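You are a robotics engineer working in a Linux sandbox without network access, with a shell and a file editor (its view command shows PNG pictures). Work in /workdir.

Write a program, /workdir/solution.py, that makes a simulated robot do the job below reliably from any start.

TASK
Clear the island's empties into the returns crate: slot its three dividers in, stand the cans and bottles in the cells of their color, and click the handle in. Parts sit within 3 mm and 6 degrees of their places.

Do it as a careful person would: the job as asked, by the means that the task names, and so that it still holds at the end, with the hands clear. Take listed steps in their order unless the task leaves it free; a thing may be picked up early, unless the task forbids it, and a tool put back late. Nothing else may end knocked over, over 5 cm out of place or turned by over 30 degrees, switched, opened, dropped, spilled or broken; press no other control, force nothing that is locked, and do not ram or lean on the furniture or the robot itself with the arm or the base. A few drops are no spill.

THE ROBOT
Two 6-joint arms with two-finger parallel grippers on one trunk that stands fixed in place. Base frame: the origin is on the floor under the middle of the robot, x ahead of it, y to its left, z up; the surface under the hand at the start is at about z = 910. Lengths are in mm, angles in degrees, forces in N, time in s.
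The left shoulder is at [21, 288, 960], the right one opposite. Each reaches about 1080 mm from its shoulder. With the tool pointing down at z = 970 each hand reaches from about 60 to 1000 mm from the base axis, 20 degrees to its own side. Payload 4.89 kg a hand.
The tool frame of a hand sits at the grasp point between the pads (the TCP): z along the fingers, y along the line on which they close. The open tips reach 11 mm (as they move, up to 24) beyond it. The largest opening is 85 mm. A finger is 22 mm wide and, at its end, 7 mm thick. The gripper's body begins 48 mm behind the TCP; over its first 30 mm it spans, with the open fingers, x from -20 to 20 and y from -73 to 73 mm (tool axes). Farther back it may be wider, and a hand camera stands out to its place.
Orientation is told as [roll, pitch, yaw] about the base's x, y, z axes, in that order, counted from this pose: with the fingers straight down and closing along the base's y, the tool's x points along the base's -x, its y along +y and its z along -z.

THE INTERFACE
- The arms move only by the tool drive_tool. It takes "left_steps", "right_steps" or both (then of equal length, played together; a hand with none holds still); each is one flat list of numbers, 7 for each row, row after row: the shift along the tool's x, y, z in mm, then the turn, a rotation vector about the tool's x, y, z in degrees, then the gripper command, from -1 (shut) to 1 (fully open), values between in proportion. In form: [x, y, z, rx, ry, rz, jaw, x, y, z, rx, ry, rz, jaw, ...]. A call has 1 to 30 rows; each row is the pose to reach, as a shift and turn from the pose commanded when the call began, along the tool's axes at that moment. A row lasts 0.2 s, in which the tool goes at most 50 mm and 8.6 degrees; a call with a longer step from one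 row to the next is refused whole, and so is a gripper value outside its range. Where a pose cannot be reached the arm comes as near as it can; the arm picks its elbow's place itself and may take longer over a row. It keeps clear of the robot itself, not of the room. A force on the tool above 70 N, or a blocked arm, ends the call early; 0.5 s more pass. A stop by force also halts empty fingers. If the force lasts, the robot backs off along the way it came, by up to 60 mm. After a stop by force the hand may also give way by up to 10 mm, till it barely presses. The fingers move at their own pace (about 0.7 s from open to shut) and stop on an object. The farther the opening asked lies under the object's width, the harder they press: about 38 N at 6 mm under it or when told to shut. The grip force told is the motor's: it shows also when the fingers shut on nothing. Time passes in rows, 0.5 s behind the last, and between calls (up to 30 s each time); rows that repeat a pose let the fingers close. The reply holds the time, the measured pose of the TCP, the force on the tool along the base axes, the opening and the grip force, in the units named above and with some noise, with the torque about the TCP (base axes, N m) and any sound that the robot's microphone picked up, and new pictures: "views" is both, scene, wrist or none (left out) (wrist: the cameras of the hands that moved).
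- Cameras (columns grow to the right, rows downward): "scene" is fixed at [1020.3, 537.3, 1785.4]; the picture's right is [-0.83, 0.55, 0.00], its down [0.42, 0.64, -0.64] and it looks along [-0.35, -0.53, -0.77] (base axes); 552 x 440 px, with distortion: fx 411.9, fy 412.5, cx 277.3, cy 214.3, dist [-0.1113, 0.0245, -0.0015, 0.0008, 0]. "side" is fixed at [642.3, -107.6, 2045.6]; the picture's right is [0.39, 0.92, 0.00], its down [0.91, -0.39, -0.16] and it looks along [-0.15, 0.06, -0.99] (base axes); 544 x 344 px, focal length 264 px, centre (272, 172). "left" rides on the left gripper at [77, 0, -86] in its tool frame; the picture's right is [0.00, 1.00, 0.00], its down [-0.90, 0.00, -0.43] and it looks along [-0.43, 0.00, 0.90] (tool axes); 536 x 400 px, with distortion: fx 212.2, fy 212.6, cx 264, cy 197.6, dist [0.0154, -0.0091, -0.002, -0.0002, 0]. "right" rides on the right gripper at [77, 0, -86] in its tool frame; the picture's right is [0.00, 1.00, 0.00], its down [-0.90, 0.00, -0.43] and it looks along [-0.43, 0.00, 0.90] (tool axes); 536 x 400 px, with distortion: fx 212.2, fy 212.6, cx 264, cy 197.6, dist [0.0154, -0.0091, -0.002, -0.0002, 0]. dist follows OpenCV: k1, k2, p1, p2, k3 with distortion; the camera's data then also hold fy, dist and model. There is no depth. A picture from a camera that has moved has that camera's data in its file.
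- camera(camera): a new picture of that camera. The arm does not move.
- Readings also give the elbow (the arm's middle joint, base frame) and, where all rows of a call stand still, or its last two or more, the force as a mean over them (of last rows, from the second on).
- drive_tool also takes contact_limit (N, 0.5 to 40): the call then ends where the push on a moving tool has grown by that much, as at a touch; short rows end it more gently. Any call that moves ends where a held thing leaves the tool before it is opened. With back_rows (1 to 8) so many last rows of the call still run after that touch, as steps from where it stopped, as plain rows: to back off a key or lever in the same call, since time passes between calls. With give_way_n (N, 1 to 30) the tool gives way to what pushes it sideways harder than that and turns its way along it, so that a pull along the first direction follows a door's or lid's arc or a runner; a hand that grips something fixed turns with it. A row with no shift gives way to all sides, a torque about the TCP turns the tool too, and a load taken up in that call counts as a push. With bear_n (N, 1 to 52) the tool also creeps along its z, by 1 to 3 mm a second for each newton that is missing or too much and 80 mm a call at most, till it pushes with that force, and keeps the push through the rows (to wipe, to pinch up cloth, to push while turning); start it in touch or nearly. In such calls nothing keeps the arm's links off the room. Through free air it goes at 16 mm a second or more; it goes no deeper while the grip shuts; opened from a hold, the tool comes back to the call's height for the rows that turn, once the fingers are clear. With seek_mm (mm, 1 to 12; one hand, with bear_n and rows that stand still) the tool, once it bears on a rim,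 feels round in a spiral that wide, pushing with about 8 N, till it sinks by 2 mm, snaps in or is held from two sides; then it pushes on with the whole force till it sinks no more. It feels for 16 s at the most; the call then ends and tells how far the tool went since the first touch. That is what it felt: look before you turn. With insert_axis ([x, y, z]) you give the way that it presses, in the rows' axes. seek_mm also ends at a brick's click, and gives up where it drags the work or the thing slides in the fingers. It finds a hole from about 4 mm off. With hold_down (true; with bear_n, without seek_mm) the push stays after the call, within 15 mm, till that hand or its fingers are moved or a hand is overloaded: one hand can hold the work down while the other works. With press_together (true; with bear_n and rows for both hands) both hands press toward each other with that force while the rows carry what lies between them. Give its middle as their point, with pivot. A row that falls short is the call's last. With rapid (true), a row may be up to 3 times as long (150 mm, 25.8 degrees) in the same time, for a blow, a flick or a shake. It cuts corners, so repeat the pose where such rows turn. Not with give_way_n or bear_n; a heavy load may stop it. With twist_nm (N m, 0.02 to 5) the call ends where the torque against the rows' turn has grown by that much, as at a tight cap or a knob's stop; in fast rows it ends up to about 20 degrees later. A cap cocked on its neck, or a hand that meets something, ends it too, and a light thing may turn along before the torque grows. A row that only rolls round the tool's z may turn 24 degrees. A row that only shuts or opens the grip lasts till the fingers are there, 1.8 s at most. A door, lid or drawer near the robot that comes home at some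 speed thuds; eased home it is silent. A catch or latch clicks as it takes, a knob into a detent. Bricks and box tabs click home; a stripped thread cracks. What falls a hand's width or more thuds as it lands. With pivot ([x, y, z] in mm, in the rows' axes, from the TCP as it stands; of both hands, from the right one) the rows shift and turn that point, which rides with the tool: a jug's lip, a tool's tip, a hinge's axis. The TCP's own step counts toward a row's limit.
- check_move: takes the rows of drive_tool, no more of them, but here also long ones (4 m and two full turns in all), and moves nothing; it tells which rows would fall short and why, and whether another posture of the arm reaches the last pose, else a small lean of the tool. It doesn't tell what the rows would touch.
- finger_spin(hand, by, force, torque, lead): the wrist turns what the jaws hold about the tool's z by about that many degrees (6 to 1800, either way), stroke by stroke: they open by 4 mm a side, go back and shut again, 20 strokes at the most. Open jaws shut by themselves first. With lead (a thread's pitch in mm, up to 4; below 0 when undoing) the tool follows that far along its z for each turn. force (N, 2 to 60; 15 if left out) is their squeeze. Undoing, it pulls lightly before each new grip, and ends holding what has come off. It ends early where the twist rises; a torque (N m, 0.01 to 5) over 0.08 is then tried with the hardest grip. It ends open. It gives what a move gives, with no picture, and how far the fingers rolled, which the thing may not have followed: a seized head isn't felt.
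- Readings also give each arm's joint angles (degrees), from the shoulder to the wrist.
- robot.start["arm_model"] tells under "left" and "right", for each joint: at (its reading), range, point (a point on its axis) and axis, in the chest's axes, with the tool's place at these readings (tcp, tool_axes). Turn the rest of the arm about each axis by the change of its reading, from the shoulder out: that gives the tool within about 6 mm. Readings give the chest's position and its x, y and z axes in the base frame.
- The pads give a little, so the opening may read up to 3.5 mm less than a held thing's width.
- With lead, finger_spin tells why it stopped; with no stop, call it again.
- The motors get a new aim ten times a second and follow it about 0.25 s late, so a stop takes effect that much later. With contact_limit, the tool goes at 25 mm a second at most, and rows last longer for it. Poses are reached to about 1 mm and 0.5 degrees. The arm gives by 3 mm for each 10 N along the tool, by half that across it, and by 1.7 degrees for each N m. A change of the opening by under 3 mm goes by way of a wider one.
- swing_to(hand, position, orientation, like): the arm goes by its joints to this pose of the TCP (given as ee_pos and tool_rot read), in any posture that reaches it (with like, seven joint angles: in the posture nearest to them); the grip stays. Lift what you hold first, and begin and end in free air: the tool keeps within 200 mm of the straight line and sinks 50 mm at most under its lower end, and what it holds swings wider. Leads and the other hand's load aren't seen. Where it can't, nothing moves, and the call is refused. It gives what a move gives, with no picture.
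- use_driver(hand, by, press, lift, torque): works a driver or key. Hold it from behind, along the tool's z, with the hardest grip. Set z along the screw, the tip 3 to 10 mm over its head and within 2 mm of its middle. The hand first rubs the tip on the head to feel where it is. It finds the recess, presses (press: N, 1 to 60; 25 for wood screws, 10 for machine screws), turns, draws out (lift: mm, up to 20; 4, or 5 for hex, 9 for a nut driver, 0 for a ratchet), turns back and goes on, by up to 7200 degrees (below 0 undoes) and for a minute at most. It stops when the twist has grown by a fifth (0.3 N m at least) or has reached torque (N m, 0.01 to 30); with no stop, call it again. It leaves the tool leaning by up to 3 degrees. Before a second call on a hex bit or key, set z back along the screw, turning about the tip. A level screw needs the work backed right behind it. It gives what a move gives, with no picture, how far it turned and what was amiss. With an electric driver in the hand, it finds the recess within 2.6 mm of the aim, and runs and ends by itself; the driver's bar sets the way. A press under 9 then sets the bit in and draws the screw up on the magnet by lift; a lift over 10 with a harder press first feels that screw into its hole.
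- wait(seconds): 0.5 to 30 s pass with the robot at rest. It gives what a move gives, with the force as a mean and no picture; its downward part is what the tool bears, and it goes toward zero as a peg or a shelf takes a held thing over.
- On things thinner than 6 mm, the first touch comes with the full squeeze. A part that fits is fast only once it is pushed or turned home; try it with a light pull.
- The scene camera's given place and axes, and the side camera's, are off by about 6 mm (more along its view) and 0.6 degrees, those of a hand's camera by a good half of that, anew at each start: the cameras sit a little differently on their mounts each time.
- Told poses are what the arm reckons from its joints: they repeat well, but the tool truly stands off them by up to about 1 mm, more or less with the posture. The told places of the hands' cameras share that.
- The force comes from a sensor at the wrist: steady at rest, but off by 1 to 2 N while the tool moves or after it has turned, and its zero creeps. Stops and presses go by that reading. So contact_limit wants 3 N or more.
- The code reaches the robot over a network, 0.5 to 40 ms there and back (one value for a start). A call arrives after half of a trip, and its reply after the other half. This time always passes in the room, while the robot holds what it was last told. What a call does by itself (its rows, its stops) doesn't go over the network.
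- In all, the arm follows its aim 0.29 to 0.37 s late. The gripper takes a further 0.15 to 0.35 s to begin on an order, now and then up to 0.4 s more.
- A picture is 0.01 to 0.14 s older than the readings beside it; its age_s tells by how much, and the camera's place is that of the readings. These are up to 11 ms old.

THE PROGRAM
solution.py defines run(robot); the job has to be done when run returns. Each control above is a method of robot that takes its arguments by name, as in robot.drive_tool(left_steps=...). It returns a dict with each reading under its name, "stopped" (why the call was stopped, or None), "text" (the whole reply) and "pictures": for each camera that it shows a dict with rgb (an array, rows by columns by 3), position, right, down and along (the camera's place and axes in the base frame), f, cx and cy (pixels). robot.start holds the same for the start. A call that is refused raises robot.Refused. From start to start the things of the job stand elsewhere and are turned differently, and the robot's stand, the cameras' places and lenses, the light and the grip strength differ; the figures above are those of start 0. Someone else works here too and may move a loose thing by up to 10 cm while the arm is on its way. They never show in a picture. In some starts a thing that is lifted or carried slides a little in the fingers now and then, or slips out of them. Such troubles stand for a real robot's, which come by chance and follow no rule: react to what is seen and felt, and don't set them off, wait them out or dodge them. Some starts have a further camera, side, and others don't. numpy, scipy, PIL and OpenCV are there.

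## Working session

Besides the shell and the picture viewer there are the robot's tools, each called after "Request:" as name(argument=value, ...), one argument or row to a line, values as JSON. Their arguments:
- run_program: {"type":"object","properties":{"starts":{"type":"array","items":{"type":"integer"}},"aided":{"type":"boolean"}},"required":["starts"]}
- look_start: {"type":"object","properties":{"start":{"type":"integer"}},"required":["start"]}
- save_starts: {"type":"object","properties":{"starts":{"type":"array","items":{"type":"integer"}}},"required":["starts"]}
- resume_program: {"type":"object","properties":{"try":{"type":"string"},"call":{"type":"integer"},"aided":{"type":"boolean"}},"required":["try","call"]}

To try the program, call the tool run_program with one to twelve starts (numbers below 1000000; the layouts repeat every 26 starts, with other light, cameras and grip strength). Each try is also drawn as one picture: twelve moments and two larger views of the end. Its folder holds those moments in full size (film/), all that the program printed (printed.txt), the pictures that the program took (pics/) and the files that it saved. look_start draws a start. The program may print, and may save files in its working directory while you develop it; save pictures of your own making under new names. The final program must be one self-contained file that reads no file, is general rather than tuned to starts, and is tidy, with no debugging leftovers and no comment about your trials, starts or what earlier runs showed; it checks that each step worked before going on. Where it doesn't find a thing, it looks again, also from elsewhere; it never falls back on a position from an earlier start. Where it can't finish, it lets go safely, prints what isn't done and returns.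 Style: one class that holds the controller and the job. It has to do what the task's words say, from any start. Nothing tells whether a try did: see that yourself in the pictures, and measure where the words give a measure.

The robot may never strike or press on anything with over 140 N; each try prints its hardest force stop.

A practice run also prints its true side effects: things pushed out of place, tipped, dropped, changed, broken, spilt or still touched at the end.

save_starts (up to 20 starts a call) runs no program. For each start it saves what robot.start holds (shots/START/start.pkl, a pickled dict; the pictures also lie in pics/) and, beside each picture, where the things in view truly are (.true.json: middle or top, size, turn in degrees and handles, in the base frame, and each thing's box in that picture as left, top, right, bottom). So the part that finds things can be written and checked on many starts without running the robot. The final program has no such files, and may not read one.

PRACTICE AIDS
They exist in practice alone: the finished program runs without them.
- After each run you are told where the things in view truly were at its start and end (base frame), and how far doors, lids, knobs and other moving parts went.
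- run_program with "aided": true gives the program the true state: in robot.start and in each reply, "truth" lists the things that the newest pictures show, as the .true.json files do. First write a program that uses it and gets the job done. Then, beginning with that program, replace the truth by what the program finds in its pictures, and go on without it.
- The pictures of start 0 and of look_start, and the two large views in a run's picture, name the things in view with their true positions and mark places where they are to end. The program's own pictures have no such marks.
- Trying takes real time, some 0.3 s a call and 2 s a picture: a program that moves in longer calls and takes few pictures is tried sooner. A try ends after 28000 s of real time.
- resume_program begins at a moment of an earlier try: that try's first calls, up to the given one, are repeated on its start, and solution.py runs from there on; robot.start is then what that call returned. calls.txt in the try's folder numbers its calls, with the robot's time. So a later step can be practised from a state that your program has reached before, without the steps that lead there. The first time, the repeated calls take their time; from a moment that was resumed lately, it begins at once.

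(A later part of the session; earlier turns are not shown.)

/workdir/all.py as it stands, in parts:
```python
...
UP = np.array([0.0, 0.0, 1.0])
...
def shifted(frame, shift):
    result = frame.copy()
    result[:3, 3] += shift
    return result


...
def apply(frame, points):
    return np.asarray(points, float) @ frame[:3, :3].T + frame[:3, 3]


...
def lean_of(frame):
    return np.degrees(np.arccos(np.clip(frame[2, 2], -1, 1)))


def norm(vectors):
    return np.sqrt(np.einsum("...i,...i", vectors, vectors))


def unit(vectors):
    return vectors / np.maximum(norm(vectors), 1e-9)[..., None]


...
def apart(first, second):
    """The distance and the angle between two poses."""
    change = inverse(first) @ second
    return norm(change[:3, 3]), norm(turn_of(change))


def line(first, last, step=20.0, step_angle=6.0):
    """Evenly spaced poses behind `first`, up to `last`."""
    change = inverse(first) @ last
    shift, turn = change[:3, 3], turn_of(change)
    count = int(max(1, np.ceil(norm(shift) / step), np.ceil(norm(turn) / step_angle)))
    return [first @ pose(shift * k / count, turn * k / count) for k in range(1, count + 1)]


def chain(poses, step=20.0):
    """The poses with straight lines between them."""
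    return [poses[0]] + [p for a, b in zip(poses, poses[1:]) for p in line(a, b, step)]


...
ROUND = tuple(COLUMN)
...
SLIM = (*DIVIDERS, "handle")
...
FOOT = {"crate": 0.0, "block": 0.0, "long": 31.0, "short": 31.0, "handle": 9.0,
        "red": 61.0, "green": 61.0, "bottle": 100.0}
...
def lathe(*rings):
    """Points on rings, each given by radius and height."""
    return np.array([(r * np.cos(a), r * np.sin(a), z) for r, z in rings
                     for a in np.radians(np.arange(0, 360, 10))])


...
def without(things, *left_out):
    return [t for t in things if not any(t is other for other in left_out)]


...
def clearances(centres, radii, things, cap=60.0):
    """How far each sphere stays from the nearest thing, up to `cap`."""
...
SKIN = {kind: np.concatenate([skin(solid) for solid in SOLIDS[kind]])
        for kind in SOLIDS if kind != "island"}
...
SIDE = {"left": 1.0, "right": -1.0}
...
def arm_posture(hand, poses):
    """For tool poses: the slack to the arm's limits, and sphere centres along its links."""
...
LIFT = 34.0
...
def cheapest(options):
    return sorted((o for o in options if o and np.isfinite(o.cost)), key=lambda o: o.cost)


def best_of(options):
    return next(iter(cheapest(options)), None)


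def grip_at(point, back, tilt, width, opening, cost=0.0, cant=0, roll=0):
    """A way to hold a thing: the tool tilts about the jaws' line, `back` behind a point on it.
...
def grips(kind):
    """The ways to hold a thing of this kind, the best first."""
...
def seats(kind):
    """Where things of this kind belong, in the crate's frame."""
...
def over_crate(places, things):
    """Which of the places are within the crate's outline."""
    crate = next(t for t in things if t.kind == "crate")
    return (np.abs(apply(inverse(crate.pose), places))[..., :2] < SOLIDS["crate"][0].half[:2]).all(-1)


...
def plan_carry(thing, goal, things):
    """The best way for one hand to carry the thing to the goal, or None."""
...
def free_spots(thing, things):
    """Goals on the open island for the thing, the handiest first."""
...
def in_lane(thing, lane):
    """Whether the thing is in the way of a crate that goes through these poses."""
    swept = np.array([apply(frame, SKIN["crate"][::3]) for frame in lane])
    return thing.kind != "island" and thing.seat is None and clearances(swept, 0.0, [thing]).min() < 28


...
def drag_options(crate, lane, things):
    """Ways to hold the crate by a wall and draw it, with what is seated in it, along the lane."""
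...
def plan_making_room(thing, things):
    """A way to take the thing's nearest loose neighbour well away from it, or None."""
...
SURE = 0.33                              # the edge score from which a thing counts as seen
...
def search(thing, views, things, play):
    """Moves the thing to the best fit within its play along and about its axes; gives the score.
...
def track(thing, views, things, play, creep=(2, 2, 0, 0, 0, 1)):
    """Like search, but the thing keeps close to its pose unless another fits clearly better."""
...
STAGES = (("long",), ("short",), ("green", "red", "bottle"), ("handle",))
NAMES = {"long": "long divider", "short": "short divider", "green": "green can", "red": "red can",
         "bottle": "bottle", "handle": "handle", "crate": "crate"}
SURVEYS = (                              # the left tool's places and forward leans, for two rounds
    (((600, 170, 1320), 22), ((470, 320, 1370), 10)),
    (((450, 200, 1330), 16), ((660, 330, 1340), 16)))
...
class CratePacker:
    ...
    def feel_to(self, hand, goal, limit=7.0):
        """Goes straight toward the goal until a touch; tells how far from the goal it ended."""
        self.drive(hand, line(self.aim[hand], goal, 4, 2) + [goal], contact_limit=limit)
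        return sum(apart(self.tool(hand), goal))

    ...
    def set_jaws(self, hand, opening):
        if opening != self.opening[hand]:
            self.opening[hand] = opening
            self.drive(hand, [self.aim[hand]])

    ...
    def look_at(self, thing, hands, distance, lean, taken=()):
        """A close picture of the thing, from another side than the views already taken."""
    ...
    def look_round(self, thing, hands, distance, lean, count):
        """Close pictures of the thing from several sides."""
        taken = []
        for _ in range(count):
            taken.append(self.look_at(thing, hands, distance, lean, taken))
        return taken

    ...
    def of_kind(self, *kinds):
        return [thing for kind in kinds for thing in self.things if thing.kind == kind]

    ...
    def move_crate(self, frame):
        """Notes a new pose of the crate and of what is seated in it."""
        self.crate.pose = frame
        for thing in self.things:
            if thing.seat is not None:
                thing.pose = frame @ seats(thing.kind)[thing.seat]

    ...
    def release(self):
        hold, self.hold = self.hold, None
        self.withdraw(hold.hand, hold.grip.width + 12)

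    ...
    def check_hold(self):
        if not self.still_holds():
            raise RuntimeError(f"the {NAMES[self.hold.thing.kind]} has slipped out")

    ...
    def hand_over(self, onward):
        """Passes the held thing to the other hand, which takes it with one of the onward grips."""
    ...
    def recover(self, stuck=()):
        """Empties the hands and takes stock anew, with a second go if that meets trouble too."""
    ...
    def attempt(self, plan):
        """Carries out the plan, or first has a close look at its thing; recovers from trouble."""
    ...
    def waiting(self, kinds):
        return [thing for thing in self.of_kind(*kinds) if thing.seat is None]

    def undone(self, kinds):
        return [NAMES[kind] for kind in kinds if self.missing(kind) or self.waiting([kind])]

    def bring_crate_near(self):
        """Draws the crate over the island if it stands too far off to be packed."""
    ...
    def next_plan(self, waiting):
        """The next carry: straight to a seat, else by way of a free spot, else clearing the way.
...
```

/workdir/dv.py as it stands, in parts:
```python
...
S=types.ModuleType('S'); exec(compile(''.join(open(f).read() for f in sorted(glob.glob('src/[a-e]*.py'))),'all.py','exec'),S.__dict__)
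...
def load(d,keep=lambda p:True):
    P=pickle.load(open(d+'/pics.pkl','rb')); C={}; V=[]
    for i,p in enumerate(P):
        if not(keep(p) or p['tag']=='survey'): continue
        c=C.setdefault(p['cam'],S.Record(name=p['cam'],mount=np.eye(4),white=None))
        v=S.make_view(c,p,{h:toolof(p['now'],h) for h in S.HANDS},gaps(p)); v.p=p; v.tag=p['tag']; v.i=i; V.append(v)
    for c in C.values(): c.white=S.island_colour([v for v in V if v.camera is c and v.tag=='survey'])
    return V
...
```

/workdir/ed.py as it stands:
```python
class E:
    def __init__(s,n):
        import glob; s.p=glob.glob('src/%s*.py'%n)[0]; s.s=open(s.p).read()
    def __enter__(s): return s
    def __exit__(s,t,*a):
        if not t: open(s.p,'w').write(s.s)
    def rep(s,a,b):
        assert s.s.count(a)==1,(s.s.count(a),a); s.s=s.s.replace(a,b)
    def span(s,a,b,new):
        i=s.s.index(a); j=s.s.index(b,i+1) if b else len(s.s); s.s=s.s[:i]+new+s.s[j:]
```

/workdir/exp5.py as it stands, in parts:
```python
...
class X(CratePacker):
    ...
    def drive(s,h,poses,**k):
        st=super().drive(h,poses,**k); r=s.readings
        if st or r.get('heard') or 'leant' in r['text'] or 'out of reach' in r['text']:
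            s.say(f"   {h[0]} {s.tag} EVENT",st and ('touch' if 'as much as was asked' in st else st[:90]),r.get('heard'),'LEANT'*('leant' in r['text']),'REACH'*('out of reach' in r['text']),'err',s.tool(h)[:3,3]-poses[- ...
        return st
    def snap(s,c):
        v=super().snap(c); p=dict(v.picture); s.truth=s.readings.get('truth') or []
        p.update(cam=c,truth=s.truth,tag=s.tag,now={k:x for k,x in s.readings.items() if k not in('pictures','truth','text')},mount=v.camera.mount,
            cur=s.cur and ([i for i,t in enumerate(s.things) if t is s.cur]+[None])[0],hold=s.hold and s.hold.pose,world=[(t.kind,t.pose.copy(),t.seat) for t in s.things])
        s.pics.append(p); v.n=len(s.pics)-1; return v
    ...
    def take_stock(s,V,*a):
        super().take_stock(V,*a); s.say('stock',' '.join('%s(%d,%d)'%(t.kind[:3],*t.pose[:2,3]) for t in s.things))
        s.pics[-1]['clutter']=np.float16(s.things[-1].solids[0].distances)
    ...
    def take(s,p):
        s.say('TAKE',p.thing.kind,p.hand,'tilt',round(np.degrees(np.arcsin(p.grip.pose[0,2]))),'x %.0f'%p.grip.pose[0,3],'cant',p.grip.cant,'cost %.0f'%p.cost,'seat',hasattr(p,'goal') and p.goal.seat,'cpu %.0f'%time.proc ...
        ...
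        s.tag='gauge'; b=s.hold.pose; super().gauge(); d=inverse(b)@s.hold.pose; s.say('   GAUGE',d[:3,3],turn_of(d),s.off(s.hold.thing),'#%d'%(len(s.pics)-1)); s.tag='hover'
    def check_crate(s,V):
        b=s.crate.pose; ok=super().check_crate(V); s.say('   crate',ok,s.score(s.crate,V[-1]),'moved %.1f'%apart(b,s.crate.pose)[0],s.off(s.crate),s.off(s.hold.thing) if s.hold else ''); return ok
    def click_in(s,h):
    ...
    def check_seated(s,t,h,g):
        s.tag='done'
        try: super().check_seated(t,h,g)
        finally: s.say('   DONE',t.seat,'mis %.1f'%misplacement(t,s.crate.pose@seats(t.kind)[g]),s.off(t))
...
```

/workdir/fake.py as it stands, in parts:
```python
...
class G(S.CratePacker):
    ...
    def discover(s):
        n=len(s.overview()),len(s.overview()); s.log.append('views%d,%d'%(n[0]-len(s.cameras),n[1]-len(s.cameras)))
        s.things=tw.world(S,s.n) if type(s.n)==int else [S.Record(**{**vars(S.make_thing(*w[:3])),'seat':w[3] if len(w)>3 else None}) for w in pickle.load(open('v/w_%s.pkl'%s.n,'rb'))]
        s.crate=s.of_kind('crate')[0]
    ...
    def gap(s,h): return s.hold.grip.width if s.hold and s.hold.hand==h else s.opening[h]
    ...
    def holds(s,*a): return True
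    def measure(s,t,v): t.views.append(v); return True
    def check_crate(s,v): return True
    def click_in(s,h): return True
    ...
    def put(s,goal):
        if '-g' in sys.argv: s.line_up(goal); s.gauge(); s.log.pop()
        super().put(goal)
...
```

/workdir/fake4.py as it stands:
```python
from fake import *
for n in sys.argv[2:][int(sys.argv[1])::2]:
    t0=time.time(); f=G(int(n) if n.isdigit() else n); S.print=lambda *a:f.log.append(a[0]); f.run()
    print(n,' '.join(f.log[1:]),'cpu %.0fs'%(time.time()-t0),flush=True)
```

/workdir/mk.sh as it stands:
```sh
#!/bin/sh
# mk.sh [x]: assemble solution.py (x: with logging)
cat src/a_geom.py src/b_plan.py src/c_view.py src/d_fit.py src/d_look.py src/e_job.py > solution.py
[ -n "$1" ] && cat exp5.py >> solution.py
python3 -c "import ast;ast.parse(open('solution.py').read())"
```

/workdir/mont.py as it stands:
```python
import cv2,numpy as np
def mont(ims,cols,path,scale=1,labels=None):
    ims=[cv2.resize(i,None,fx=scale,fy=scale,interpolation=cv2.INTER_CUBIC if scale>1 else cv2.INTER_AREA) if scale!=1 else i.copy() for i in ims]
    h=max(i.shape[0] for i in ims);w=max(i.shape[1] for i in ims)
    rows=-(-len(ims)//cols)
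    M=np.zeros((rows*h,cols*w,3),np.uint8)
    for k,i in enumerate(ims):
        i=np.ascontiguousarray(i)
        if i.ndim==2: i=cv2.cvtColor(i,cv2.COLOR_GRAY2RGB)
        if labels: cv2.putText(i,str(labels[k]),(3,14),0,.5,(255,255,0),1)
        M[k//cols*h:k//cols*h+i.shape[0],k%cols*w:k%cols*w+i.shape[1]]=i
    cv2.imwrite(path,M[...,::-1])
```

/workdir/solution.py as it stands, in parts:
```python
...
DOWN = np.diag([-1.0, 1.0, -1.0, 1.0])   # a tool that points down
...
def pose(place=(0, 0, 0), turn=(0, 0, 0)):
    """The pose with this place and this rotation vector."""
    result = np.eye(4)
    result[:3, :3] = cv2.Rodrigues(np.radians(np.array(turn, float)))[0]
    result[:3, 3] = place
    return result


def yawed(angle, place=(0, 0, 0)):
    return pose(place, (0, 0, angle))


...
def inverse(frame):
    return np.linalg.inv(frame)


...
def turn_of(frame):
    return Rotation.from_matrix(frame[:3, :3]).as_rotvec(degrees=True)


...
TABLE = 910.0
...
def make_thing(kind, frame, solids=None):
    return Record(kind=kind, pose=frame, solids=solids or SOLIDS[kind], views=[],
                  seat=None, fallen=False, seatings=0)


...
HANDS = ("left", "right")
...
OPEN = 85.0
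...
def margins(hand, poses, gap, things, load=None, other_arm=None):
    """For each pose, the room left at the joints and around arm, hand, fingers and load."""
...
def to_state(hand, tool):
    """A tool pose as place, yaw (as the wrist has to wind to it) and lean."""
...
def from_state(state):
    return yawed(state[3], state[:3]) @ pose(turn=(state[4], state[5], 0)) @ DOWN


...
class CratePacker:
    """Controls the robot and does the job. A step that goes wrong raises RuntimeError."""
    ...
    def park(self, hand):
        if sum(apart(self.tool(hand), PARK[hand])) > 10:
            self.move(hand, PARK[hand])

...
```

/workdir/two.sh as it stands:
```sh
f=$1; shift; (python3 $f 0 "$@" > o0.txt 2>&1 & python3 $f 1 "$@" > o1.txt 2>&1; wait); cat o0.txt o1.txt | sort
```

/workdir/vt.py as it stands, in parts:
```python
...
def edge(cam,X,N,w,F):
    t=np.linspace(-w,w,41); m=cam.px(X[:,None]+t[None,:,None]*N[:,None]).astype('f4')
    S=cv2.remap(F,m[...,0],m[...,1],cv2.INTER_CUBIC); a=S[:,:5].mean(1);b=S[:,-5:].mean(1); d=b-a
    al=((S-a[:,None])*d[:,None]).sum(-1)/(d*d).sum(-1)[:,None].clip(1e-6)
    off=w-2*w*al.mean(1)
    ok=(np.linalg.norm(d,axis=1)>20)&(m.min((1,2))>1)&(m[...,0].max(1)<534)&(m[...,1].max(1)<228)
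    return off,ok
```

```bash
cd /workdir && cat > w7.py <<'E'
# save the worlds of a run after each look_again that holds a lying thing
from dv import *
for d in sorted(glob.glob('runs/%s_start*'%sys.argv[1])):
    P=pickle.load(open(d+'/pics.pkl','rb')); seen=set()
    for i,p in enumerate(P[:-1]):
        if 'clutter' not in p: continue
        W=[]
        for k,f,s in P[i+1]['world']:
            sol=[S.Record(shape='relief',centre=np.zeros(3),half=10.*np.array(p['clutter'].shape),distances=p['clutter'].astype(float))] if k=='clutter' else None
            W.append((k,f,sol,s))
        key=tuple((k,*np.round(f[:2,3]/30)) for k,f,_,s in W if S.lean_of(f)>20 and f[2,3]<1000)
        if key and key not in seen and P[i+1]['tag']!='hunt':
            seen.add(key); n='%s_%s%03d'%(d.split('start')[1],sys.argv[1],i); pickle.dump(W,open('v/w_%s.pkl'%n,'wb')); print(n,[(k,f[:3,3].round(),f[:3,2].round(1)) for k,f,_,s in W if S.lean_of(f)>20])
E
python3 w7.py 020; python3 w7.py 019; python3 w7.py 014;  cat n7.py; du -sh v runs; df -h . | tail -1
```

```text
120_020066 [('bottle', array([940., 123., 940.]), array([-0.3, -1. , -0. ]))]
121_020040 [('green', array([579.,  15., 942.]), array([ 1. ,  0.2, -0. ]))]
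122_020074 [('bottle', array([617., 242., 941.]), array([-0.5, -0.8, -0. ]))]
125_020048 [('red', array([678.,  64., 984.]), array([ 0.3, -0.3,  0.9]))]
128_020040 [('green', array([399., -44., 941.]), array([-1. ,  0.2, -0. ]))]
129_020048 [('red', array([ 984., -193.,  942.]), array([-0.6,  0.8, -0. ]))]
129_020070 [('bottle', array([911., 102., 939.]), array([1. , 0.3, 0. ]))]
201_019142 [('handle', array([819., 129., 917.]), array([-0.9, -0.5,  0. ]))]
21_019086 [('handle', array([ 442., -200.,  921.]), array([-1., -0.,  0.]))]
6_019086 [('red', array([858., 269., 941.]), array([-0.6,  0.8,  0. ]))]
from rl import *
def draw(W,name='v/a.png',extra=()):
    im=np.full((600,800,3),255,'u1'); px=lambda p:(int((700-p[1])*.6),int((1250-p[0])*.6))
    col=dict(red=(0,0,255),green=(0,160,0),bottle=(255,0,0))
    for t in W:
        if t.kind=='island': continue
        for s in t.solids:
            if s.shape!='relief':
                for p in S.apply(t.pose,S.skin(s,8)): cv2.circle(im,px(p),1,col.get(t.kind,(0,0,0)),-1)
    for p in extra: cv2.circle(im,px(p),1,(200,0,200),-1)
    return im
if __name__=='__main__':
  ims=[]
  for n in eval(sys.argv[1]):
    f=R(0); f.W=layout(n,n%4>1); f.discover(); d=S.plan_drag(f.crate,f.things)
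    print(n,d and (d.hand,d.cost,d.packing,d.grip.pose[:3,3],d.lane[-1][:2,3],[(t.kind,t.pose[:2,3]) for t in f.waiting(S.LOOSE) if S.hinders(t,d)]))
    ims.append(draw(f.things,extra=S.apply(d.lane[-1],S.SKIN['crate']) if d else ()))
  cv2.imwrite('v/a.png',np.hstack(ims))
419M	v
8.1G	runs
/dev/vda        252G   12G   70G  14% /
```

View /workdir/start0/pics/000_scene.png

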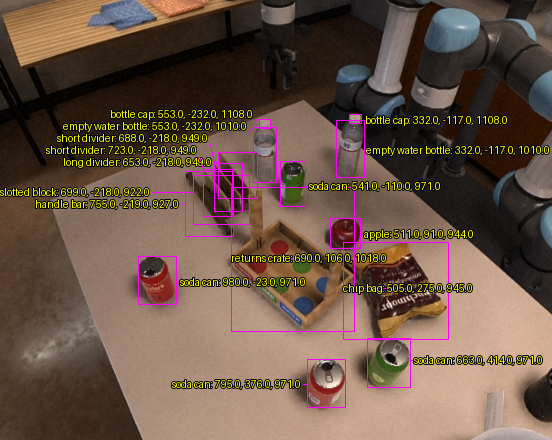

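```bash
cd /workdir && cat > exp8.py <<'E'

def run(robot):
    x=CratePacker(robot); r=np.random.default_rng(0); x.things=[]
    np.set_printoptions(suppress=True,precision=0,linewidth=200)
    for h in HANDS: x.park(h)
    import pickle; OUT=[]
    while len(OUT)<260:
        h=HANDS[len(OUT)%2]; side=r.uniform(0,360)
        T=yawed(side,(r.uniform(220,520),r.uniform(-450,450),r.uniform(940,1060)))@pose(turn=(0,r.uniform(20,75),0))@yawed(r.choice([0,180]))@DOWN
        if margins(h,[T],OPEN,[make_thing('island',pose((170,-1500,TABLE)))]).min()<0: continue
        a,b=to_state(h,x.aim[h]),to_state(h,T); rows=[]
        for k in range(1,13):
            s=inverse(x.aim[h])@from_state(a+(b-a)*k/12); rows+=[*s[:3,3],*turn_of(s),1]
        try: t=robot.check_move(**{h+'_steps':[float(v) for v in rows]})['text']
        except robot.Refused as e: t='REF '+str(e)
        OUT.append((h,T,t))
    pickle.dump(OUT,open('o.pkl','wb'))
E
./mk.sh; cat exp8.py >> solution.py
```

```text
(no output)
```

Request:
run_program(
  starts=[128],
  aided=true,
)

```text
start 128: the program ran to its end; ended at 8 s after 262 calls; force stops 0; side effects: none; picture: runs/021_start128/film.png
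truly, at the start (base frame, mm): returns crate middle [666.0, 137.0, 1018.0], turned 90.0 degrees; long divider middle [730.0, -232.0, 949.0], turned 115.0 degrees; short divider middle [794.0, -203.0, 949.0], turned 115.0 degrees; short divider middle [762.0, -217.0, 949.0], turned 115.0 degrees; soda can middle [897.0, 36.0, 971.0], turned -72.0 degrees; soda can middle [875.0, 271.0, 971.0], turned 0.0 degrees; soda can middle [493.0, -165.0, 971.0], turned -164.0 degrees; soda can middle [560.0, 461.0, 971.0], turned -66.0 degrees; empty water bottle middle [359.0, 149.0, 1010.0], turned 172.0 degrees; empty water bottle middle [605.0, -121.0, 1010.0], turned -61.0 degrees; handle bar middle [823.0, -189.0, 927.0], turned 115.0 degrees; bottle cap middle [359.0, 149.0, 1108.0], turned 172.0 degrees; bottle cap middle [605.0, -121.0, 1108.0], turned -61.0 degrees; apple middle [511.0, 141.0, 944.0], turned 120.0 degrees; slotted block middle [772.0, -212.0, 922.0], turned 115.0 degrees; chip bag middle [505.0, 325.0, 945.0]
truly, at the end (base frame, mm): returns crate middle [666.0, 137.0, 1018.0], turned 90.0 degrees; long divider middle [730.0, -232.0, 949.0], turned 115.0 degrees; short divider middle [794.0, -203.0, 949.0], turned 115.0 degrees; short divider middle [762.0, -217.0, 949.0], turned 115.0 degrees; soda can middle [897.0, 36.0, 971.0], turned -72.0 degrees; soda can middle [875.0, 271.0, 971.0], turned 0.0 degrees; soda can middle [493.0, -165.0, 971.0], turned -164.0 degrees; soda can middle [560.0, 461.0, 971.0], turned -66.0 degrees; empty water bottle middle [359.0, 149.0, 1010.0], turned 172.0 degrees; empty water bottle middle [605.0, -121.0, 1010.0], turned -61.0 degrees; handle bar middle [823.0, -189.0, 927.0], turned 115.0 degrees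; bottle cap middle [359.0, 149.0, 1108.0], turned 172.0 degrees; bottle cap middle [605.0, -121.0, 1108.0], turned -61.0 degrees
```

```bash
cd /workdir && cat > n12.py <<'E'
from dv import *
import re,collections
O=pickle.load(open('runs/021_start128/o.pkl','rb'))
print(collections.Counter(re.sub(r'[-\d.]+|left|right','',t)[:230] for h,T,t in O).most_common(8))
np.set_printoptions(precision=0)
for h,T,t in O:
    if 'row 12' in t or re.search(r'12',t[:80]) and 'short' in t:
        sl,arm=S.arm_posture(h,T[None]); m=(1,S.SIDE[h],1)
        print(h[0],T[:3,3]*m,'wrist',arm[0,-2]*m,'end',arm[0,-5]*m,'elbow',arm[0,9]*m,sl[0],t[:110])
E
python3 n12.py | head -50
```

```text
[('every row is in reach', 235), (' hand would fall short: row  (row : joint  at its end ( is at the shoulder); short by  mm and  degrees; another posture of the arm reaches the last pose)', 6), (' hand would fall short: row ,  (row : joint  at its end ( is at the shoulder); short by  mm and  degrees; another posture of the arm reaches the last pose)', 6), (" hand would fall short: row  (row : the arm would meet the robot's body; short by  mm and  degrees; no clear posture reaches the last pose from here; it does with the tool turned by [, , ] degrees about the base axes)", 4), (' hand would fall short: row , ,  (row : joint  at its end ( is at the shoulder); short by  mm and  degrees; another posture of the arm reaches the last pose)', 3), (' hand would fall short: row , , , , ,  (row : the arm would meet the other arm; short by  mm and  degrees; another posture of the arm reaches the last pose)', 2), (" hand would fall short: row , ,  (row : the arm would meet the robot's body; short by  mm and  degrees; no clear posture reaches the last pose from here; it does with the tool turned by [, , ] degrees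 about the base axes)", 1), (' hand would fall short: row , , , ,  (row : the arm would meet the other arm; short by  mm and  degrees; another posture of the arm reaches the last pose)', 1)]
l [ 439.   39. 1052.] wrist [ 260. -102. 1159.] end [ 261.   21. 1165.] elbow [ -11.  236. 1371.] [326. 225.  22.] left hand would fall short: row 12 (row 12: the arm would meet the robot's body; short by 32.0 mm and 5.0 degr
l [ 508.  383. 1030.] wrist [ 393.  181. 1127.] end [ 331.  273. 1072.] elbow [  73.  245. 1381.] [491. 343.  26.] left hand would fall short: row 12 (row 12: the arm would meet the robot's body; short by 31.0 mm and 7.0 degr
l [ 397. -162.  963.] wrist [ 606. -191. 1100.] end [ 591. -102. 1174.] elbow [ 228.   71. 1200.] [ 40.  28. 139.] left hand would fall short: row 12 (row 12: joint 6 at its end (1 is at the shoulder); short by 5.0 mm and 28.
r [ 401. -416.  949.] wrist [ 237. -329. 1119.] end [ 271. -237. 1047.] elbow [  43.   47. 1221.] [120.  57. 134.] right hand would fall short: row 7, 8, 9, 10, 11, 12 (row 7: the arm would meet the other arm; short by 31.0 m
r [ 482.   25. 1050.] wrist [ 306. -112. 1167.] end [ 300.   12. 1159.] elbow [  16.  212. 1363.] [303. 235.  30.] right hand would fall short: row 12 (row 12: the arm would meet the robot's body; short by 6.0 mm and 2.0 degr
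l [ 349.  -69. 1010.] wrist [ 236.  -52. 1235.] end [ 237.   61. 1193.] elbow [ -43.  282. 1382.] [355.  99. 160.] left hand would fall short: row 12 (row 12: joint 6 at its end (1 is at the shoulder); short by 6.0 mm and 42.
r [ 258. -204.  974.] wrist [ 150. -136. 1191.] end [ 177.  -31. 1139.] elbow [ -37.  228. 1362.] [318.  66. 165.] right hand would fall short: row 11, 12 (row 11: joint 6 at its end (1 is at the shoulder); short by 8.0 mm an
l [280.  11. 943.] wrist [ 394.  -31. 1163.] end [ 363.   76. 1201.] elbow [  31.  229. 1373.] [299.  25. 188.] left hand would fall short: row 11, 12 (row 11: joint 6 at its end (1 is at the shoulder); short by 6.0 mm and
r [ 338. -443. 1051.] wrist [ 231. -389. 1273.] end [ 261. -281. 1226.] elbow [  29.   49. 1223.] [ 38.  87. 161.] right hand would fall short: row 7, 8, 9, 10, 11, 12 (row 7: the arm would meet the other arm; short by 11.0 m
r [ 381. -155. 1031.] wrist [ 283. -103. 1258.] end [ 283.    6. 1208.] elbow [  -7.  235. 1371.] [285.  42. 184.] right hand would fall short: row 11, 12 (row 11: joint 6 at its end (1 is at the shoulder); short by 6.0 mm an
l [ 271. -315.  955.] wrist [ 353. -378. 1184.] end [ 361. -264. 1214.] elbow [  87.   32. 1198.] [ 26.  37. 188.] left hand would fall short: row 10, 11, 12 (row 10: joint 6 at its end (1 is at the shoulder); short by 11.0 m
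r [ 441. -266. 1011.] wrist [ 341. -209. 1235.] end [ 344. -101. 1184.] elbow [  54.  143. 1322.] [182.  41. 182.] right hand would fall short: row 11, 12 (row 11: joint 6 at its end (1 is at the shoulder); short by 7.0 mm an
l [ 256.  -66. 1015.] wrist [ 137.   48. 1206.] end [ 154.  143. 1134.] elbow [ -88.  345. 1385.] [479.   4. 133.] left hand would fall short: row 10, 11, 12 (row 10: joint 6 at its end (1 is at the shoulder); short by 7.0 mm
l [ 505. -423.  948.] wrist [ 416. -399. 1182.] end [ 422. -284. 1145.] elbow [ 133.   -5. 1107.] [  2.  96. 173.] left hand would fall short: row 12 (row 12: joint 3 at its end (1 is at the shoulder); short by 65.0 mm and 30
r [ 417. -195.  985.] wrist [ 532. -261. 1199.] end [ 514. -152. 1242.] elbow [ 174.   64. 1221.] [ 33.  14. 191.] right hand would fall short: row 11, 12 (row 11: joint 6 at its end (1 is at the shoulder); short by 6.0 mm an
r [ 357.  409. 1037.] wrist [ 293.  181. 1124.] end [ 226.  284. 1142.] elbow [-106.  306. 1369.] [539. 203.   8.] right hand would fall short: row 10, 11, 12 (row 10: the arm would meet the robot's body; short by 4.0 mm and 
l [ 295. -261. 1015.] wrist [ 167. -395. 1186.] end [ 207. -286. 1226.] elbow [  -0.   60. 1233.] [ 46. 361.  96.] left hand would fall short: row 8, 9, 10, 11, 12 (row 8: the arm would meet the other arm; short by 15.0 mm an
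r [ 395. -243. 1053.] wrist [ 203. -273. 1214.] end [ 232. -158. 1179.] elbow [  -0.  142. 1316.] [174. 178.  71.] right hand would fall short: row 9, 10, 11, 12 (row 9: the arm would meet the other arm; short by 51.0 mm and 
l [ 423. -437.  957.] wrist [ 249. -290. 1065.] end [ 294. -227.  972.] elbow [  66.   26. 1190.] [128.   6. 151.] left hand would fall short: row 6, 7, 8, 9, 10, 11, 12 (row 6: the arm would meet the other arm; short by 21.0
r [237. -46. 943.] wrist [ 114.    2. 1158.] end [ 136.  110. 1109.] elbow [ -74.  318. 1384.] [467.  86. 145.] right hand would fall short: row 11, 12 (row 11: joint 6 at its end (1 is at the shoulder); short by 8.0 mm an
r [ 396.  308. 1060.] wrist [ 249.  148. 1187.] end [ 205.  256. 1146.] elbow [-122.  334. 1369.] [534. 316.  44.] right hand would fall short: row 12 (row 12: the arm would meet the robot's body; short by 8.0 mm and 2.0 degr
l [ 274. -149. 1036.] wrist [ 385. -171. 1261.] end [ 370.  -58. 1289.] elbow [  48.  178. 1346.] [158.  80. 167.] left hand would fall short: row 12 (row 12: joint 6 at its end (1 is at the shoulder); short by 7.0 mm and 44.
l [466.  -4. 976.] wrist [ 322.   -1. 1183.] end [ 305.  105. 1129.] elbow [  15.  238. 1376.] [385.  80. 150.] left hand would fall short: row 12 (row 12: joint 6 at its end (1 is at the shoulder); short by 6.0 mm and 36.
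l [ 387.  -53. 1025.] wrist [ 624.  -69. 1111.] end [ 615.    6. 1200.] elbow [ 234.  123. 1259.] [ 82.   2. 140.] left hand would fall short: row 12 (row 12: joint 6 at its end (1 is at the shoulder); short by 3.0 mm and 18.
r [ 235. -129.  964.] wrist [ 351. -241. 1158.] end [ 356. -136. 1213.] elbow [  62.  124. 1307.] [137.   0. 193.] right hand would fall short: row 10, 11, 12 (row 10: joint 6 at its end (1 is at the shoulder); short by 7.0 m
```

```bash
cd /workdir && cat > n12.py <<'E'
from dv import *
O=pickle.load(open('runs/021_start128/o.pkl','rb')); R=[]
for h,T,t in O:
    sl,arm=S.arm_posture(h,T[None]); a=arm[0]; inward=S.unit(a[1]-a[0]); out=-T[:3,2]@inward
    b=np.degrees(np.arccos(out))
    if b<50 or b>145 or 'body' in t: R.append((round(b),round(171-sl[0,1]/3),'body' in t))
    if 'other' in t: print(S.margins(h,[T],85,[])[0].round())
print(sorted(R))
E
python3 n12.py
```

```text
[ 40.  28. 139. 230.  60.  60.  60.]
[120.  57. 134.  42.  60.  60.  60.]
[355.  99. 160. 164.  60.  60.  60.]
[318.  66. 165.  68.  60.  60.  60.]
[299.  25. 188. 177.  60.  60.  60.]
[ 38.  87. 161.  40.  60.  60.  60.]
[285.  42. 184. 101.  60.  60.  60.]
[ 26.  37. 188.  72.  60.  60.  60.]
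[182.  41. 182.  57.  60.  60.  60.]
[479.   4. 133. 138.  60.  60.  60.]
[  2.  96. 173. 128.  60.  60.  60.]
[ 33.  14. 191. 115.  60.  60.  60.]
[ 46. 361.  96.  13.  60.  60.  60.]
[174. 178.  71.  58.  60.  60.  60.]
[128.   6. 151.  66.  60.  60.  60.]
[467.  86. 145.  98.  60.  60.  60.]
[158.  80. 167.  65.  60.  60.  60.]
[385.  80. 150. 226.  60.  60.  60.]
[ 82.   2. 140. 223.  60.  60.  60.]
[137.   0. 193.  69.  60.  60.  60.]
[(21, 103, True), (22, 50, False), (25, 96, True), (27, 57, True), (28, 93, True), (31, 51, False), (31, 58, False), (32, 69, False), (32, 137, False), (33, 55, False), (33, 66, True), (33, 155, False), (34, 27, False), (35, 104, False), (35, 141, False), (36, 30, False), (37, 71, False), (37, 82, False), (37, 127, False), (38, 29, False), (38, 142, False), (39, 43, False), (39, 107, False), (39, 139, False), (41, 50, False), (41, 57, False), (41, 58, False), (41, 79, False), (42, 112, False), (42, 112, False), (42, 118, False), (43, 46, False), (43, 68, False), (43, 117, False), (45, 52, False), (45, 65, False), (46, 27, False), (47, 84, False), (47, 137, False), (48, 74, False), (48, 113, False), (49, 95, False), (50, 19, False), (50, 51, False), (50, 127, False), (146, 115, False), (146, 147, False), (147, 40, False), (147, 138, False), (149, 93, False), (151, 37, False), (152, 32, False), (154, 99, False), (160, 130, False)]
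```

```bash
cd /workdir && cp -r src src_bak4 && cat > t4.py <<'E'
import sys; sys.path.insert(0,'.')
from ed import E
with E('a') as e:
    e.rep('''    link = np.cross(along, across)
    bend = np.degrees(np.arcsin(np.minimum(norm(link), 1)))
    link = unit(link)
''','''    link = unit(np.cross(along, across))
    bend = np.degrees(np.arccos(np.clip(side * (along * across).sum(1), -1, 1)))
''')
    e.rep('3 * (bend - 18)], 0)','3 * (162 - bend), 5 * (bend - 35)], 0)')
    e.rep('seat=None, fallen=False, seatings=0)','seat=None, fallen=False, seatings=0, misses=())')
with E('b') as e:
    e.rep('tilt, 65, OPEN) for','tilt, 65, 77) for')
    e.rep('''    """The ways to take a slim thing that lies on its side, by its upper and lower edge."""
''','''    """The ways to take a thing that lies on its side: round its body, or by its upper and lower edge."""
    if kind in ROUND:
        return [grip_at((0, 0, z), 4, side + tilt, 65, 75, abs(z) / 10)
                for side in (-90, 90) for tilt in (0, -15, 15, -30) for z in (0, -32, 32)]
''')
    e.rep('''        return [[pose((0, 0, LIFT if goal.seat is None else 80)), np.eye(4)]]''',
          '''        return [[pose(goal.pose[2, :3] * (LIFT if goal.seat is None else 80)), np.eye(4)]]''')
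    e.rep('''    """Ways to take the thing with this grip, the cheapest first."""''','''    """Ways to take the thing with this grip, the cheapest first; one that has failed is dear."""''')
    e.rep('''without(things, thing))
    return cheapest(Record(cost=c, turn''','''without(things, thing))
    costs += [40 * sum(sum(apart(way[2], miss)) < 25 for miss in thing.misses) for way in ways]
    return cheapest(Record(cost=c, turn''')
    e.rep('''    for grip, hand in product(grips(thing.kind), HANDS):
        if len(plans) > 1''','''    for grip, hand in product((side_grips if lies(goal) else grips)(thing.kind), HANDS):
        if len(plans) > 1''')
    e.rep('''def misplacement(''','''def lies(thing):
    return lean_of(thing.pose) > 45


def misplacement(''')
    e.span('def free_spots','    outline =','''def free_spots(thing, things, lying=False):
    """Goals on the open island for the thing, the handiest first."""
    if lying:
        rests = [yawed(a) @ pose((0, 0, 32), (0, 90, 0)) for a in (140, 180, 220)]
    else:
        rests = [yawed(a, FOOT[thing.kind] * UP) for a in range(0, 180, 180 if thing.kind in ROUND else 30)]
    frames = np.array([shifted(rest, (x, y, TABLE)) for rest in rests
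                       for x in range(330, 931, 30) for y in range(-600, 601, 30)])
''')
    e.rep('''    home, plans = moved.pose, []
    for spot in free_spots(moved, things):
''','''    home, plans, spots = moved.pose, [], free_spots(moved, things)
    if moved.kind in ROUND and lies(moved):
        spots += free_spots(moved, things, lying=True)
    for spot in spots:
''')
    e.rep('"""Ways to hold the crate by a wall and draw it','"""Ways to hold the crate and draw it')
    e.rep('''def plan_clearing(''','''def plan_giving_way(crate, thing, things):
    """The best way to draw the crate off a thing that lies against it, or None."""
    def room(frame):
        return clearances(apply(thing.pose, SKIN[thing.kind]), 0.0, [make_thing("crate", frame)]).min()

    if room(crate.pose) > 35 or over_crate(thing.pose[:3, 3], things):
        return None
    plans, others = [], without(things, crate, thing)
    for shift in lathe((45, 0), (90, 0), (150, 0), (220, 0))[::2]:
        lane = line(crate.pose, shifted(crate.pose, shift), 30)
        gains = [room(frame) - room(crate.pose) for frame in lane]
        if min(gains) > -1 and gains[-1] > 20 and not any(in_lane(t, lane, 12) for t in others):
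            for plan in cheapest(drag_options(crate, lane, things))[:1]:
                plan.cost += norm(shift) / 4 - gains[-1] / 2
                plans.append(plan)
    return best_of(plans)


def plan_clearing(''')
    e.rep('def in_lane(thing, lane):','def in_lane(thing, lane, berth=28):')
    e.rep('''    return thing.kind != "island" and thing.seat is None and clearances(swept, 0.0, [thing]).min() < 28''',
          '''    return thing.kind != "island" and thing.seat is None and clearances(swept, 0.0, [thing]).min() < berth''')
with E('e') as e:
    e.rep('''cycle(SURVEYS), Counter()
''','''cycle(SURVEYS), Counter()
        self.misses = []                 # the tool's poses at grips that came to nothing
''')
    e.rep('''            self.take_stock(views + close)
''','''            self.take_stock(views + close)
        for thing in self.things:
            thing.misses = self.misses
        self.check_cells()
''')
    e.span('    def check_crate','    def measure','''    def check_crate(self, views, glimpse=False):
        """Measures the crate; tells whether the views show it. A poor glimpse only tells a large shift."""
        before = self.crate.pose
        score = track(self.crate, views, self.things, (10, 10, 0, 0, 0, 3)) / SURE
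        needed = 1.45 if glimpse and apart(before, self.crate.pose)[0] < 6 else 0.75
        self.move_crate(self.crate.pose if score > needed else before)
        return score > 0.75

''')
    e.span('    def holds','    def withdraw','''    def holds(self, hand, kind, width):
        if dents(kind, width):
            return self.readings[hand + "_finger_force"] > 2
        return abs(self.gap(hand) - width) < 1.2 + width / 25

    def close_on(self, hand, kind, width):
        """Shuts the jaws on a thing, gently if it dents; tells whether they hold it."""
        for opening in (width + 3, width - 0.2, width - 3.3) if dents(kind, width) else (0.0,):
            self.set_jaws(hand, opening)
        return self.holds(hand, kind, width)

''')
    e.rep('self.check_crate([self.snap(hand)]) and','self.check_crate([self.snap(hand)], glimpse=True) and')
    e.rep('thing.pose, thing.fallen = goal.pose, False','thing.pose, thing.fallen = goal.pose, lies(goal)')
    e.span('    def check_seated','    def draw','''    def check_seated(self, thing, hand, seat):
        """Looks whether the thing sits in its seat, in doubt twice, and if so counts it as done."""
        play, creep = (CELL_PLAY, 2) if thing.kind in ROUND else ((0, 14, 16, 0, 6, 6), 0)
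        views = []
        for allowed in (2.3, 2.6 + 0.4 * thing.seatings):
            glimpse = thing.kind in ROUND and not views
            views.append(self.snap(hand) if glimpse else self.look_at(thing, [hand], 250, 35, views))
            self.check_crate(views, glimpse)
            thing.pose = home = self.crate.pose @ seats(thing.kind)[seat]
            seen = track(thing, views, self.things, play, creep) > 0.75 * SURE
            if seen and misplacement(thing, home) < allowed:
                thing.seat = seat
                return
        thing.seatings, thing.fallen = thing.seatings + 1, thing.kind in SLIM
        if not seen:
            raise RuntimeError(f"the {NAMES[thing.kind]} doesn't show in its seat")

    def check_cells(self):
        """Before the handle goes in, looks from three sides whether all stand in the middle of their cells."""
        if self.undone(ROUND) or not self.undone(["handle"]):
            return
        views = self.look_round(self.crate, HANDS, 380, 20, 3)
        self.check_crate(views)
        for thing in self.of_kind(*ROUND):
            goal = Record(pose=thing.pose, seat=thing.seat)
            seen = search(thing, views, self.things, CELL_PLAY) > SURE
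            astray = seen and misplacement(thing, goal.pose) > 2.2 + 0.3 * thing.seatings
            if astray and plan_carry(thing, goal, self.things):
                thing.seat, thing.seatings = None, thing.seatings + 1

    def nudge(self, goal):
        """Sets the held can or bottle, which stands in its cell, into the middle of it."""
        hand = self.hold.hand
        start, end = self.aim[hand], shifted(self.aim[hand], goal.pose[:3, 3] - self.hold.home[:3, 3])
        self.drive(hand, chain([start, shifted(start, 4 * UP), shifted(end, 4 * UP)], 2))
        self.feel_to(hand, end)
        self.release()

    def carry(self, plan):
        """Takes the plan's thing to its goal."""
        hand, thing, goal = plan.hand, plan.thing, plan.goal
        self.take(plan)
        if thing.kind in ROUND and not thing.fallen and misplacement(thing, goal.pose) < 6:
            self.nudge(goal)
        else:
            self.drive(hand, line(self.aim[hand], shifted(self.aim[hand], plan.pick.lift), 8))
            self.check_hold()
            if plan.onward:
                self.hand_over(plan.onward)
            hand = self.hold.hand
            self.put(goal)
        if goal.seat is not None:
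            self.check_seated(thing, hand, goal.seat)
        if thing.kind in ROUND:
            self.check_cells()

''')
    e.rep('"""Takes the crate by a wall and draws it','"""Takes the crate by a wall or a post and draws it')
    e.span('        return best_of(plan_making_room','    def run','''        return (best_of(plan_making_room(thing, self.things) for thing in waiting)
                or best_of(plan_giving_way(self.crate, thing, self.things) for thing in waiting))

    def work(self):
        """Seats the things stage by stage; where it is stuck, it looks round anew."""
        self.discover()
        self.bring_crate_near()
        while kinds := next(filter(self.undone, STAGES), None):
            if plan := self.next_plan(self.waiting(kinds)):
                self.attempt(plan)
                continue
            self.tries[kinds] += 1
            if self.tries[kinds] > 3:
                raise RuntimeError(f"a {self.undone(kinds)[0]} isn't to be found or to be reached")
            self.recover(("crate", *kinds))
            self.bring_crate_near()

''')
with E('b') as e:
    e.rep('''def turns_of(''','''def dents(kind, width):
    """Whether a grip of this width is on the thin wall of a can or a bottle."""
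    return kind in ROUND and width > 50


def turns_of(''')
with E('d_f') as e:
    e.rep('FALLEN_PLAY =','CELL_PLAY = (8, 8, 0, 0, 0, 0)\nFALLEN_PLAY =')
E
python3 t4.py
sed -i 's/def check_crate(s,v): return True/def check_crate(s,v,glimpse=0): return True\n    def check_cells(s):\n        if s.undone(S.ROUND) or not s.undone(["handle"]): return\n        s.look_round(s.crate,S.HANDS,380,20,3); s.log.append("audit"+"".join("+" if S.plan_carry(t,S.Record(pose=t.pose,seat=t.seat),s.things) else "-" for t in s.of_kind(*S.ROUND)))/' fake.py
sed -i 's/    def check_crate(s,V):/    def check_crate(s,V,glimpse=False):/; s/ok=super().check_crate(V);/ok=super().check_crate(V,glimpse);/' exp5.py
time sh two.sh fake4.py 120_020066 121_020040 122_020074 128_020040 129_020048 129_020070 6_019086 125_020048
```

```text
                                                                                             ~~~~~^^
                                                                                             ~~~~~^^
                                         ~~~~~~~~~~^^^^^^^^^^^^^^^
                                         ~~~~~~~~~~^^^^^^^^^^^^^^^
                              ~~~~~~~~~~~^^^^^^^^^^^^^^^^^^^^^^^^^
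                              ~~~~~~~~~~~^^^^^^^^^^^^^^^^^^^^^^^^^
                            ^^^^^^
                            ^^^^^^
               ~~~~~~~~~~~~~~^^^^^^^^^^^^^^^^^^^^^
               ~~~~~~~~~~~~~~^^^^^^^^^^^^^^^^^^^^^
    home, plans, spots = moved.pose, [], free_spots(moved, things)
    home, plans, spots = moved.pose, [], free_spots(moved, things)
    if plan := self.next_plan(self.waiting(kinds)):
    if plan := self.next_plan(self.waiting(kinds)):
    inland = solid_distance(island.solids[0], apply(inverse(island.pose), outline - 450 * UP))
    inland = solid_distance(island.solids[0], apply(inverse(island.pose), outline - 450 * UP))
    plans = cheapest(plans + [plan_detour(t, t, goal, self.things) for t in alike])
    plans = cheapest(plans + [plan_detour(t, t, goal, self.things) for t in alike])
    step()
    step()
    t0=time.time(); f=G(int(n) if n.isdigit() else n); S.print=lambda *a:f.log.append(a[0]); f.run()
    t0=time.time(); f=G(int(n) if n.isdigit() else n); S.print=lambda *a:f.log.append(a[0]); f.run()
    ~~~~^^
    ~~~~^^
  File "/workdir/fake4.py", line 3, in <module>
  File "/workdir/fake4.py", line 3, in <module>
  File "all.py", line 1969, in next_plan
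  File "all.py", line 1969, in next_plan
  File "all.py", line 1987, in work
  File "all.py", line 1987, in work
  File "all.py", line 2000, in run
  File "all.py", line 2000, in run
  File "all.py", line 695, in free_spots
  File "all.py", line 695, in free_spots
  File "all.py", line 709, in plan_detour
  File "all.py", line 709, in plan_detour
NameError: name 'island' is not defined
NameError: name 'island' is not defined
Traceback (most recent call last):
Traceback (most recent call last):
real	0m31.703s
user	0m42.087s
sys	0m0.456s
```

```bash
cd /workdir && python3 - <<'E'
import sys; sys.path.insert(0,'.')
from ed import E
with E('b') as e:
    e.rep('''    if lying:
''','''    island = next(t for t in things if t.kind == "island")
    if lying:
''')
E
cat two.sh; time sh two.sh fake4.py 120_020066 121_020040 122_020074 128_020040 129_020048 129_020070 6_019086 125_020048
```

```text
f=$1; shift; (python3 $f 0 "$@" > o0.txt 2>&1 & python3 $f 1 "$@" > o1.txt 2>&1; wait); cat o0.txt o1.txt | sort
120_020066 bot:l-15(2) bot:r-45(14) audit++++++ han:r+0c-12(73)->[ 780. -390.] han:r-20(14) The crate is packed. cpu 35s
121_020040 gre:l-15(4) gre:l-75(46)->[ 420. -150.] gre:l-45(23) red:l+15(15) red:r+15(29) bot:l+0(1) bot:l+0(1) audit++++++ han:r-20(13) The crate is packed. cpu 90s
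122_020074 bot:l-15(2) cra:r+0(33)->[ 11. -19.] RECOVER RECOVER RECOVER Stopped: a red can isn't to be found or to be reached. Not done: red can, bottle, handle. cpu 35s
125_020048 red:l+30(22) red:l+30(32) bot:l+0(1) bot:l-15(2) audit++++++ han:r-20(13) The crate is packed. cpu 28s
128_020040 gre:l-15(4) gre:r+45(18) red:l+30(15) red:r+30(30) bot:l+0(1) bot:l-15(2) audit++++++ han:r-30(14) The crate is packed. cpu 57s
129_020048 red:r+15(17) red:r-75(39)->[ 540. -420.] red:r+15(29) bot:l-15(2) bot:l-15(2) audit++++++ han:r-20(14) The crate is packed. cpu 54s
129_020070 bot:l-15(2) bot:l-90(44)->[780. 300.] bot:l+60(22) audit++++++ han:r-20(14) The crate is packed. cpu 31s
6_019086 red:l+45(39)->[810. 360.] red:l+30(29) audit++++++ han:r-40(15) The crate is packed. cpu 20s
real	3m26.323s
user	5m48.765s
sys	0m0.635s
```

```bash
cd /workdir && time sh two.sh fake4.py $(seq 0 25) | sort -n | sed 's/The crate is packed./OK/' | cut -c1-260
```

```text
Still running in the background as job /tmp/bash_jobs.1000/f7946767350f (pid 10632).
```

```bash
cd /workdir; cat o0.txt o1.txt | sort -n | sed 's/The crate is packed./OK/' | cut -c1-260; ps aux | grep fake4 | head -3
```

```text
0 lon:r-10(14) sho:r+0(16) sho:r+0(13) gre:l+0(2) gre:l+0(3) red:l+30(15) red:r-60(39)->[510. -90.] red:l+30(29) bot:l-15(2) bot:l-15(2) audit++++++ han:r-30(14) OK cpu 80s
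1 lon:r-10(12) sho:l+0(18) sho:r+0(13) gre:l+0(4) gre:l-15(8) red:l+30(15) red:r+30(29) bot:l+0(1) bot:l+0(1) audit++++++ han:r-30(13) OK cpu 61s
2 lon:l+0(13) sho:l+0(17) sho:r-10(13) gre:l+0(2) gre:l-30(12) red:l+15(17) red:l+30(30) bot:l+0(1) bot:l+0(1) audit++++++ han:r-30(13) OK cpu 49s
3 lon:l-10(14) sho:l+10(24) sho:r-10(13) gre:l+0(2) gre:l-15(4) red:l+15(15) red:l+30(36) bot:l-15(2) bot:l+0(1) audit++++++ han:r-40(17) OK cpu 81s
4 lon:r-10(13) sho:r-10(18) sho:r+0(13) gre:l+0(2) gre:l+0(7) red:l+30(15) red:r+30(31) bot:l+0(1) bot:l+0(1) audit++++++ han:r-30(14) OK cpu 89s
5 lon:r-10(12) sho:r+0(17) sho:r+0(13) gre:l+0(3) gre:l-15(6) red:l+30(15) red:l+30(29) bot:l+0(1) bot:l+0(1) audit++++++ han:r-40(24) OK cpu 112s
6 lon:l-10(13) sho:r-10(17) sho:r-10(13) gre:l+0(4) gre:l+0(4) red:l+15(15) red:l+30(35) bot:l-15(2) bot:l+0(2) audit++++++ han:r-40(15) OK cpu 70s
7 lon:r-10(14) sho:r-10(21) sho:r-10(13) gre:l+0(2) gre:l+15(4) red:l+15(16) red:r-45(39)->[ 480. -270.] red:l+15(29) bot:l-15(2) bot:l+0(1) audit++++++ han:r-30(14) OK cpu 97s
8 lon:r-10(13) sho:r-10(17) sho:r-10(13) gre:l-15(3) gre:l+0(2) red:l+15(16) red:l+15(37) bot:l-15(2) bot:l-30(4) audit+-++++ han:r-40c-12(99)->[ 630. -270.] han:l-20(13) OK cpu 87s
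9 lon:r-10(14) sho:r-10(21) sho:r-10(13) gre:l-15(5) gre:l-15(7) red:l-30(27) red:l+30(29) bot:l-30(8) bot:l-15(3) audit-+++++ han:r-30(13) OK cpu 163s
10 lon:l-10(12) sho:l+0(17) sho:l+0(13) gre:l+0(2) red:l+15(16) red:r-45(10) bot:l+0(1) bot:l+0(1) RECOVER RECOVER RECOVER Stopped: a green can isn't to be found or to be reached. Not done: green can, handle. cpu 47s
11 lon:r-10(12) sho:r+0(16) sho:r+0(13) gre:l-15(3) gre:l-15(3) red:l+15(16) red:r+30(29) bot:l-15(2) bot:r-15(2) audit++++++ han:r-30(15) OK cpu 83s
12 lon:r-10(13) sho:r-10(19) sho:r+0(13) gre:l+0(2) gre:r-15(7) red:l+30(15) red:l+30(32) bot:l+0(1) bot:l+0(1) audit++++++ han:r-30(14) OK cpu 78s
13 lon:l-10(14) sho:l+0(17) sho:l-10(13) gre:l+0(2) gre:l-30(7) red:l+15(15) red:l+30(29) bot:l+0(1) bot:l+0(1) audit++++++ han:r-30(14) OK cpu 67s
14 lon:l-10(12) sho:l+0(19) sho:r-10(14) gre:l+0(2) gre:l+0(2) red:l+15(16) red:r+60(62)->[450.  60.] red:l+30(29) bot:l-15(2) bot:l-30(4) audit++++++ han:r-40(18) OK cpu 100s
15 lon:l-10(12) sho:l+0(18) sho:r-10(13) gre:l+0(3) red:l-30(26) bot:l+0(1) red:l+30(12) bot:l-15(2) RECOVER RECOVER RECOVER Stopped: a green can isn't to be found or to be reached. Not done: green can, handle. cpu 82s
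16 lon:r-10(12) sho:r+0(17) sho:r+0(13) gre:l+0(3) gre:l-15(4) red:l+15(15) red:l+30(29) bot:l-15(2) bot:l+0(1) audit++++++ han:r+0c-12(73)->[ 780. -390.] han:r-20(14) OK cpu 93s
17 lon:r-10(13) sho:l+0(17) sho:r+0(13) gre:l+0(3) gre:l-15(3) red:l+15(15) red:r+15(29) bot:l+0(1) bot:l+0(1) audit++++++ han:r-20(14) OK cpu 141s
18 lon:r-10(12) sho:r+0(17) sho:r+0(13) gre:l+0(2) gre:r+0(2) red:l+15(15) red:l+30(29) bot:l-15(2) bot:l+0(1) audit++++++ han:r-20(12) OK cpu 110s
20 lon:r-10(13) sho:r-10(17) sho:r+0(13) gre:l+0(2) gre:l+0(3) red:l+30(17) red:r+30(30) bot:l-15(2) bot:l-15(2) audit++++++ han:r-30(15) OK cpu 119s
agent    10634  0.0  0.1   5260  4164 ?        S    13:41   0:00 sh two.sh fake4.py 0 1 2 3 4 5 6 7 8 9 10 11 12 13 14 15 16 17 18 19 20 21 22 23 24 25
agent    10639  0.0  0.0   5392  2044 ?        S    13:41   0:00 sh two.sh fake4.py 0 1 2 3 4 5 6 7 8 9 10 11 12 13 14 15 16 17 18 19 20 21 22 23 24 25
```

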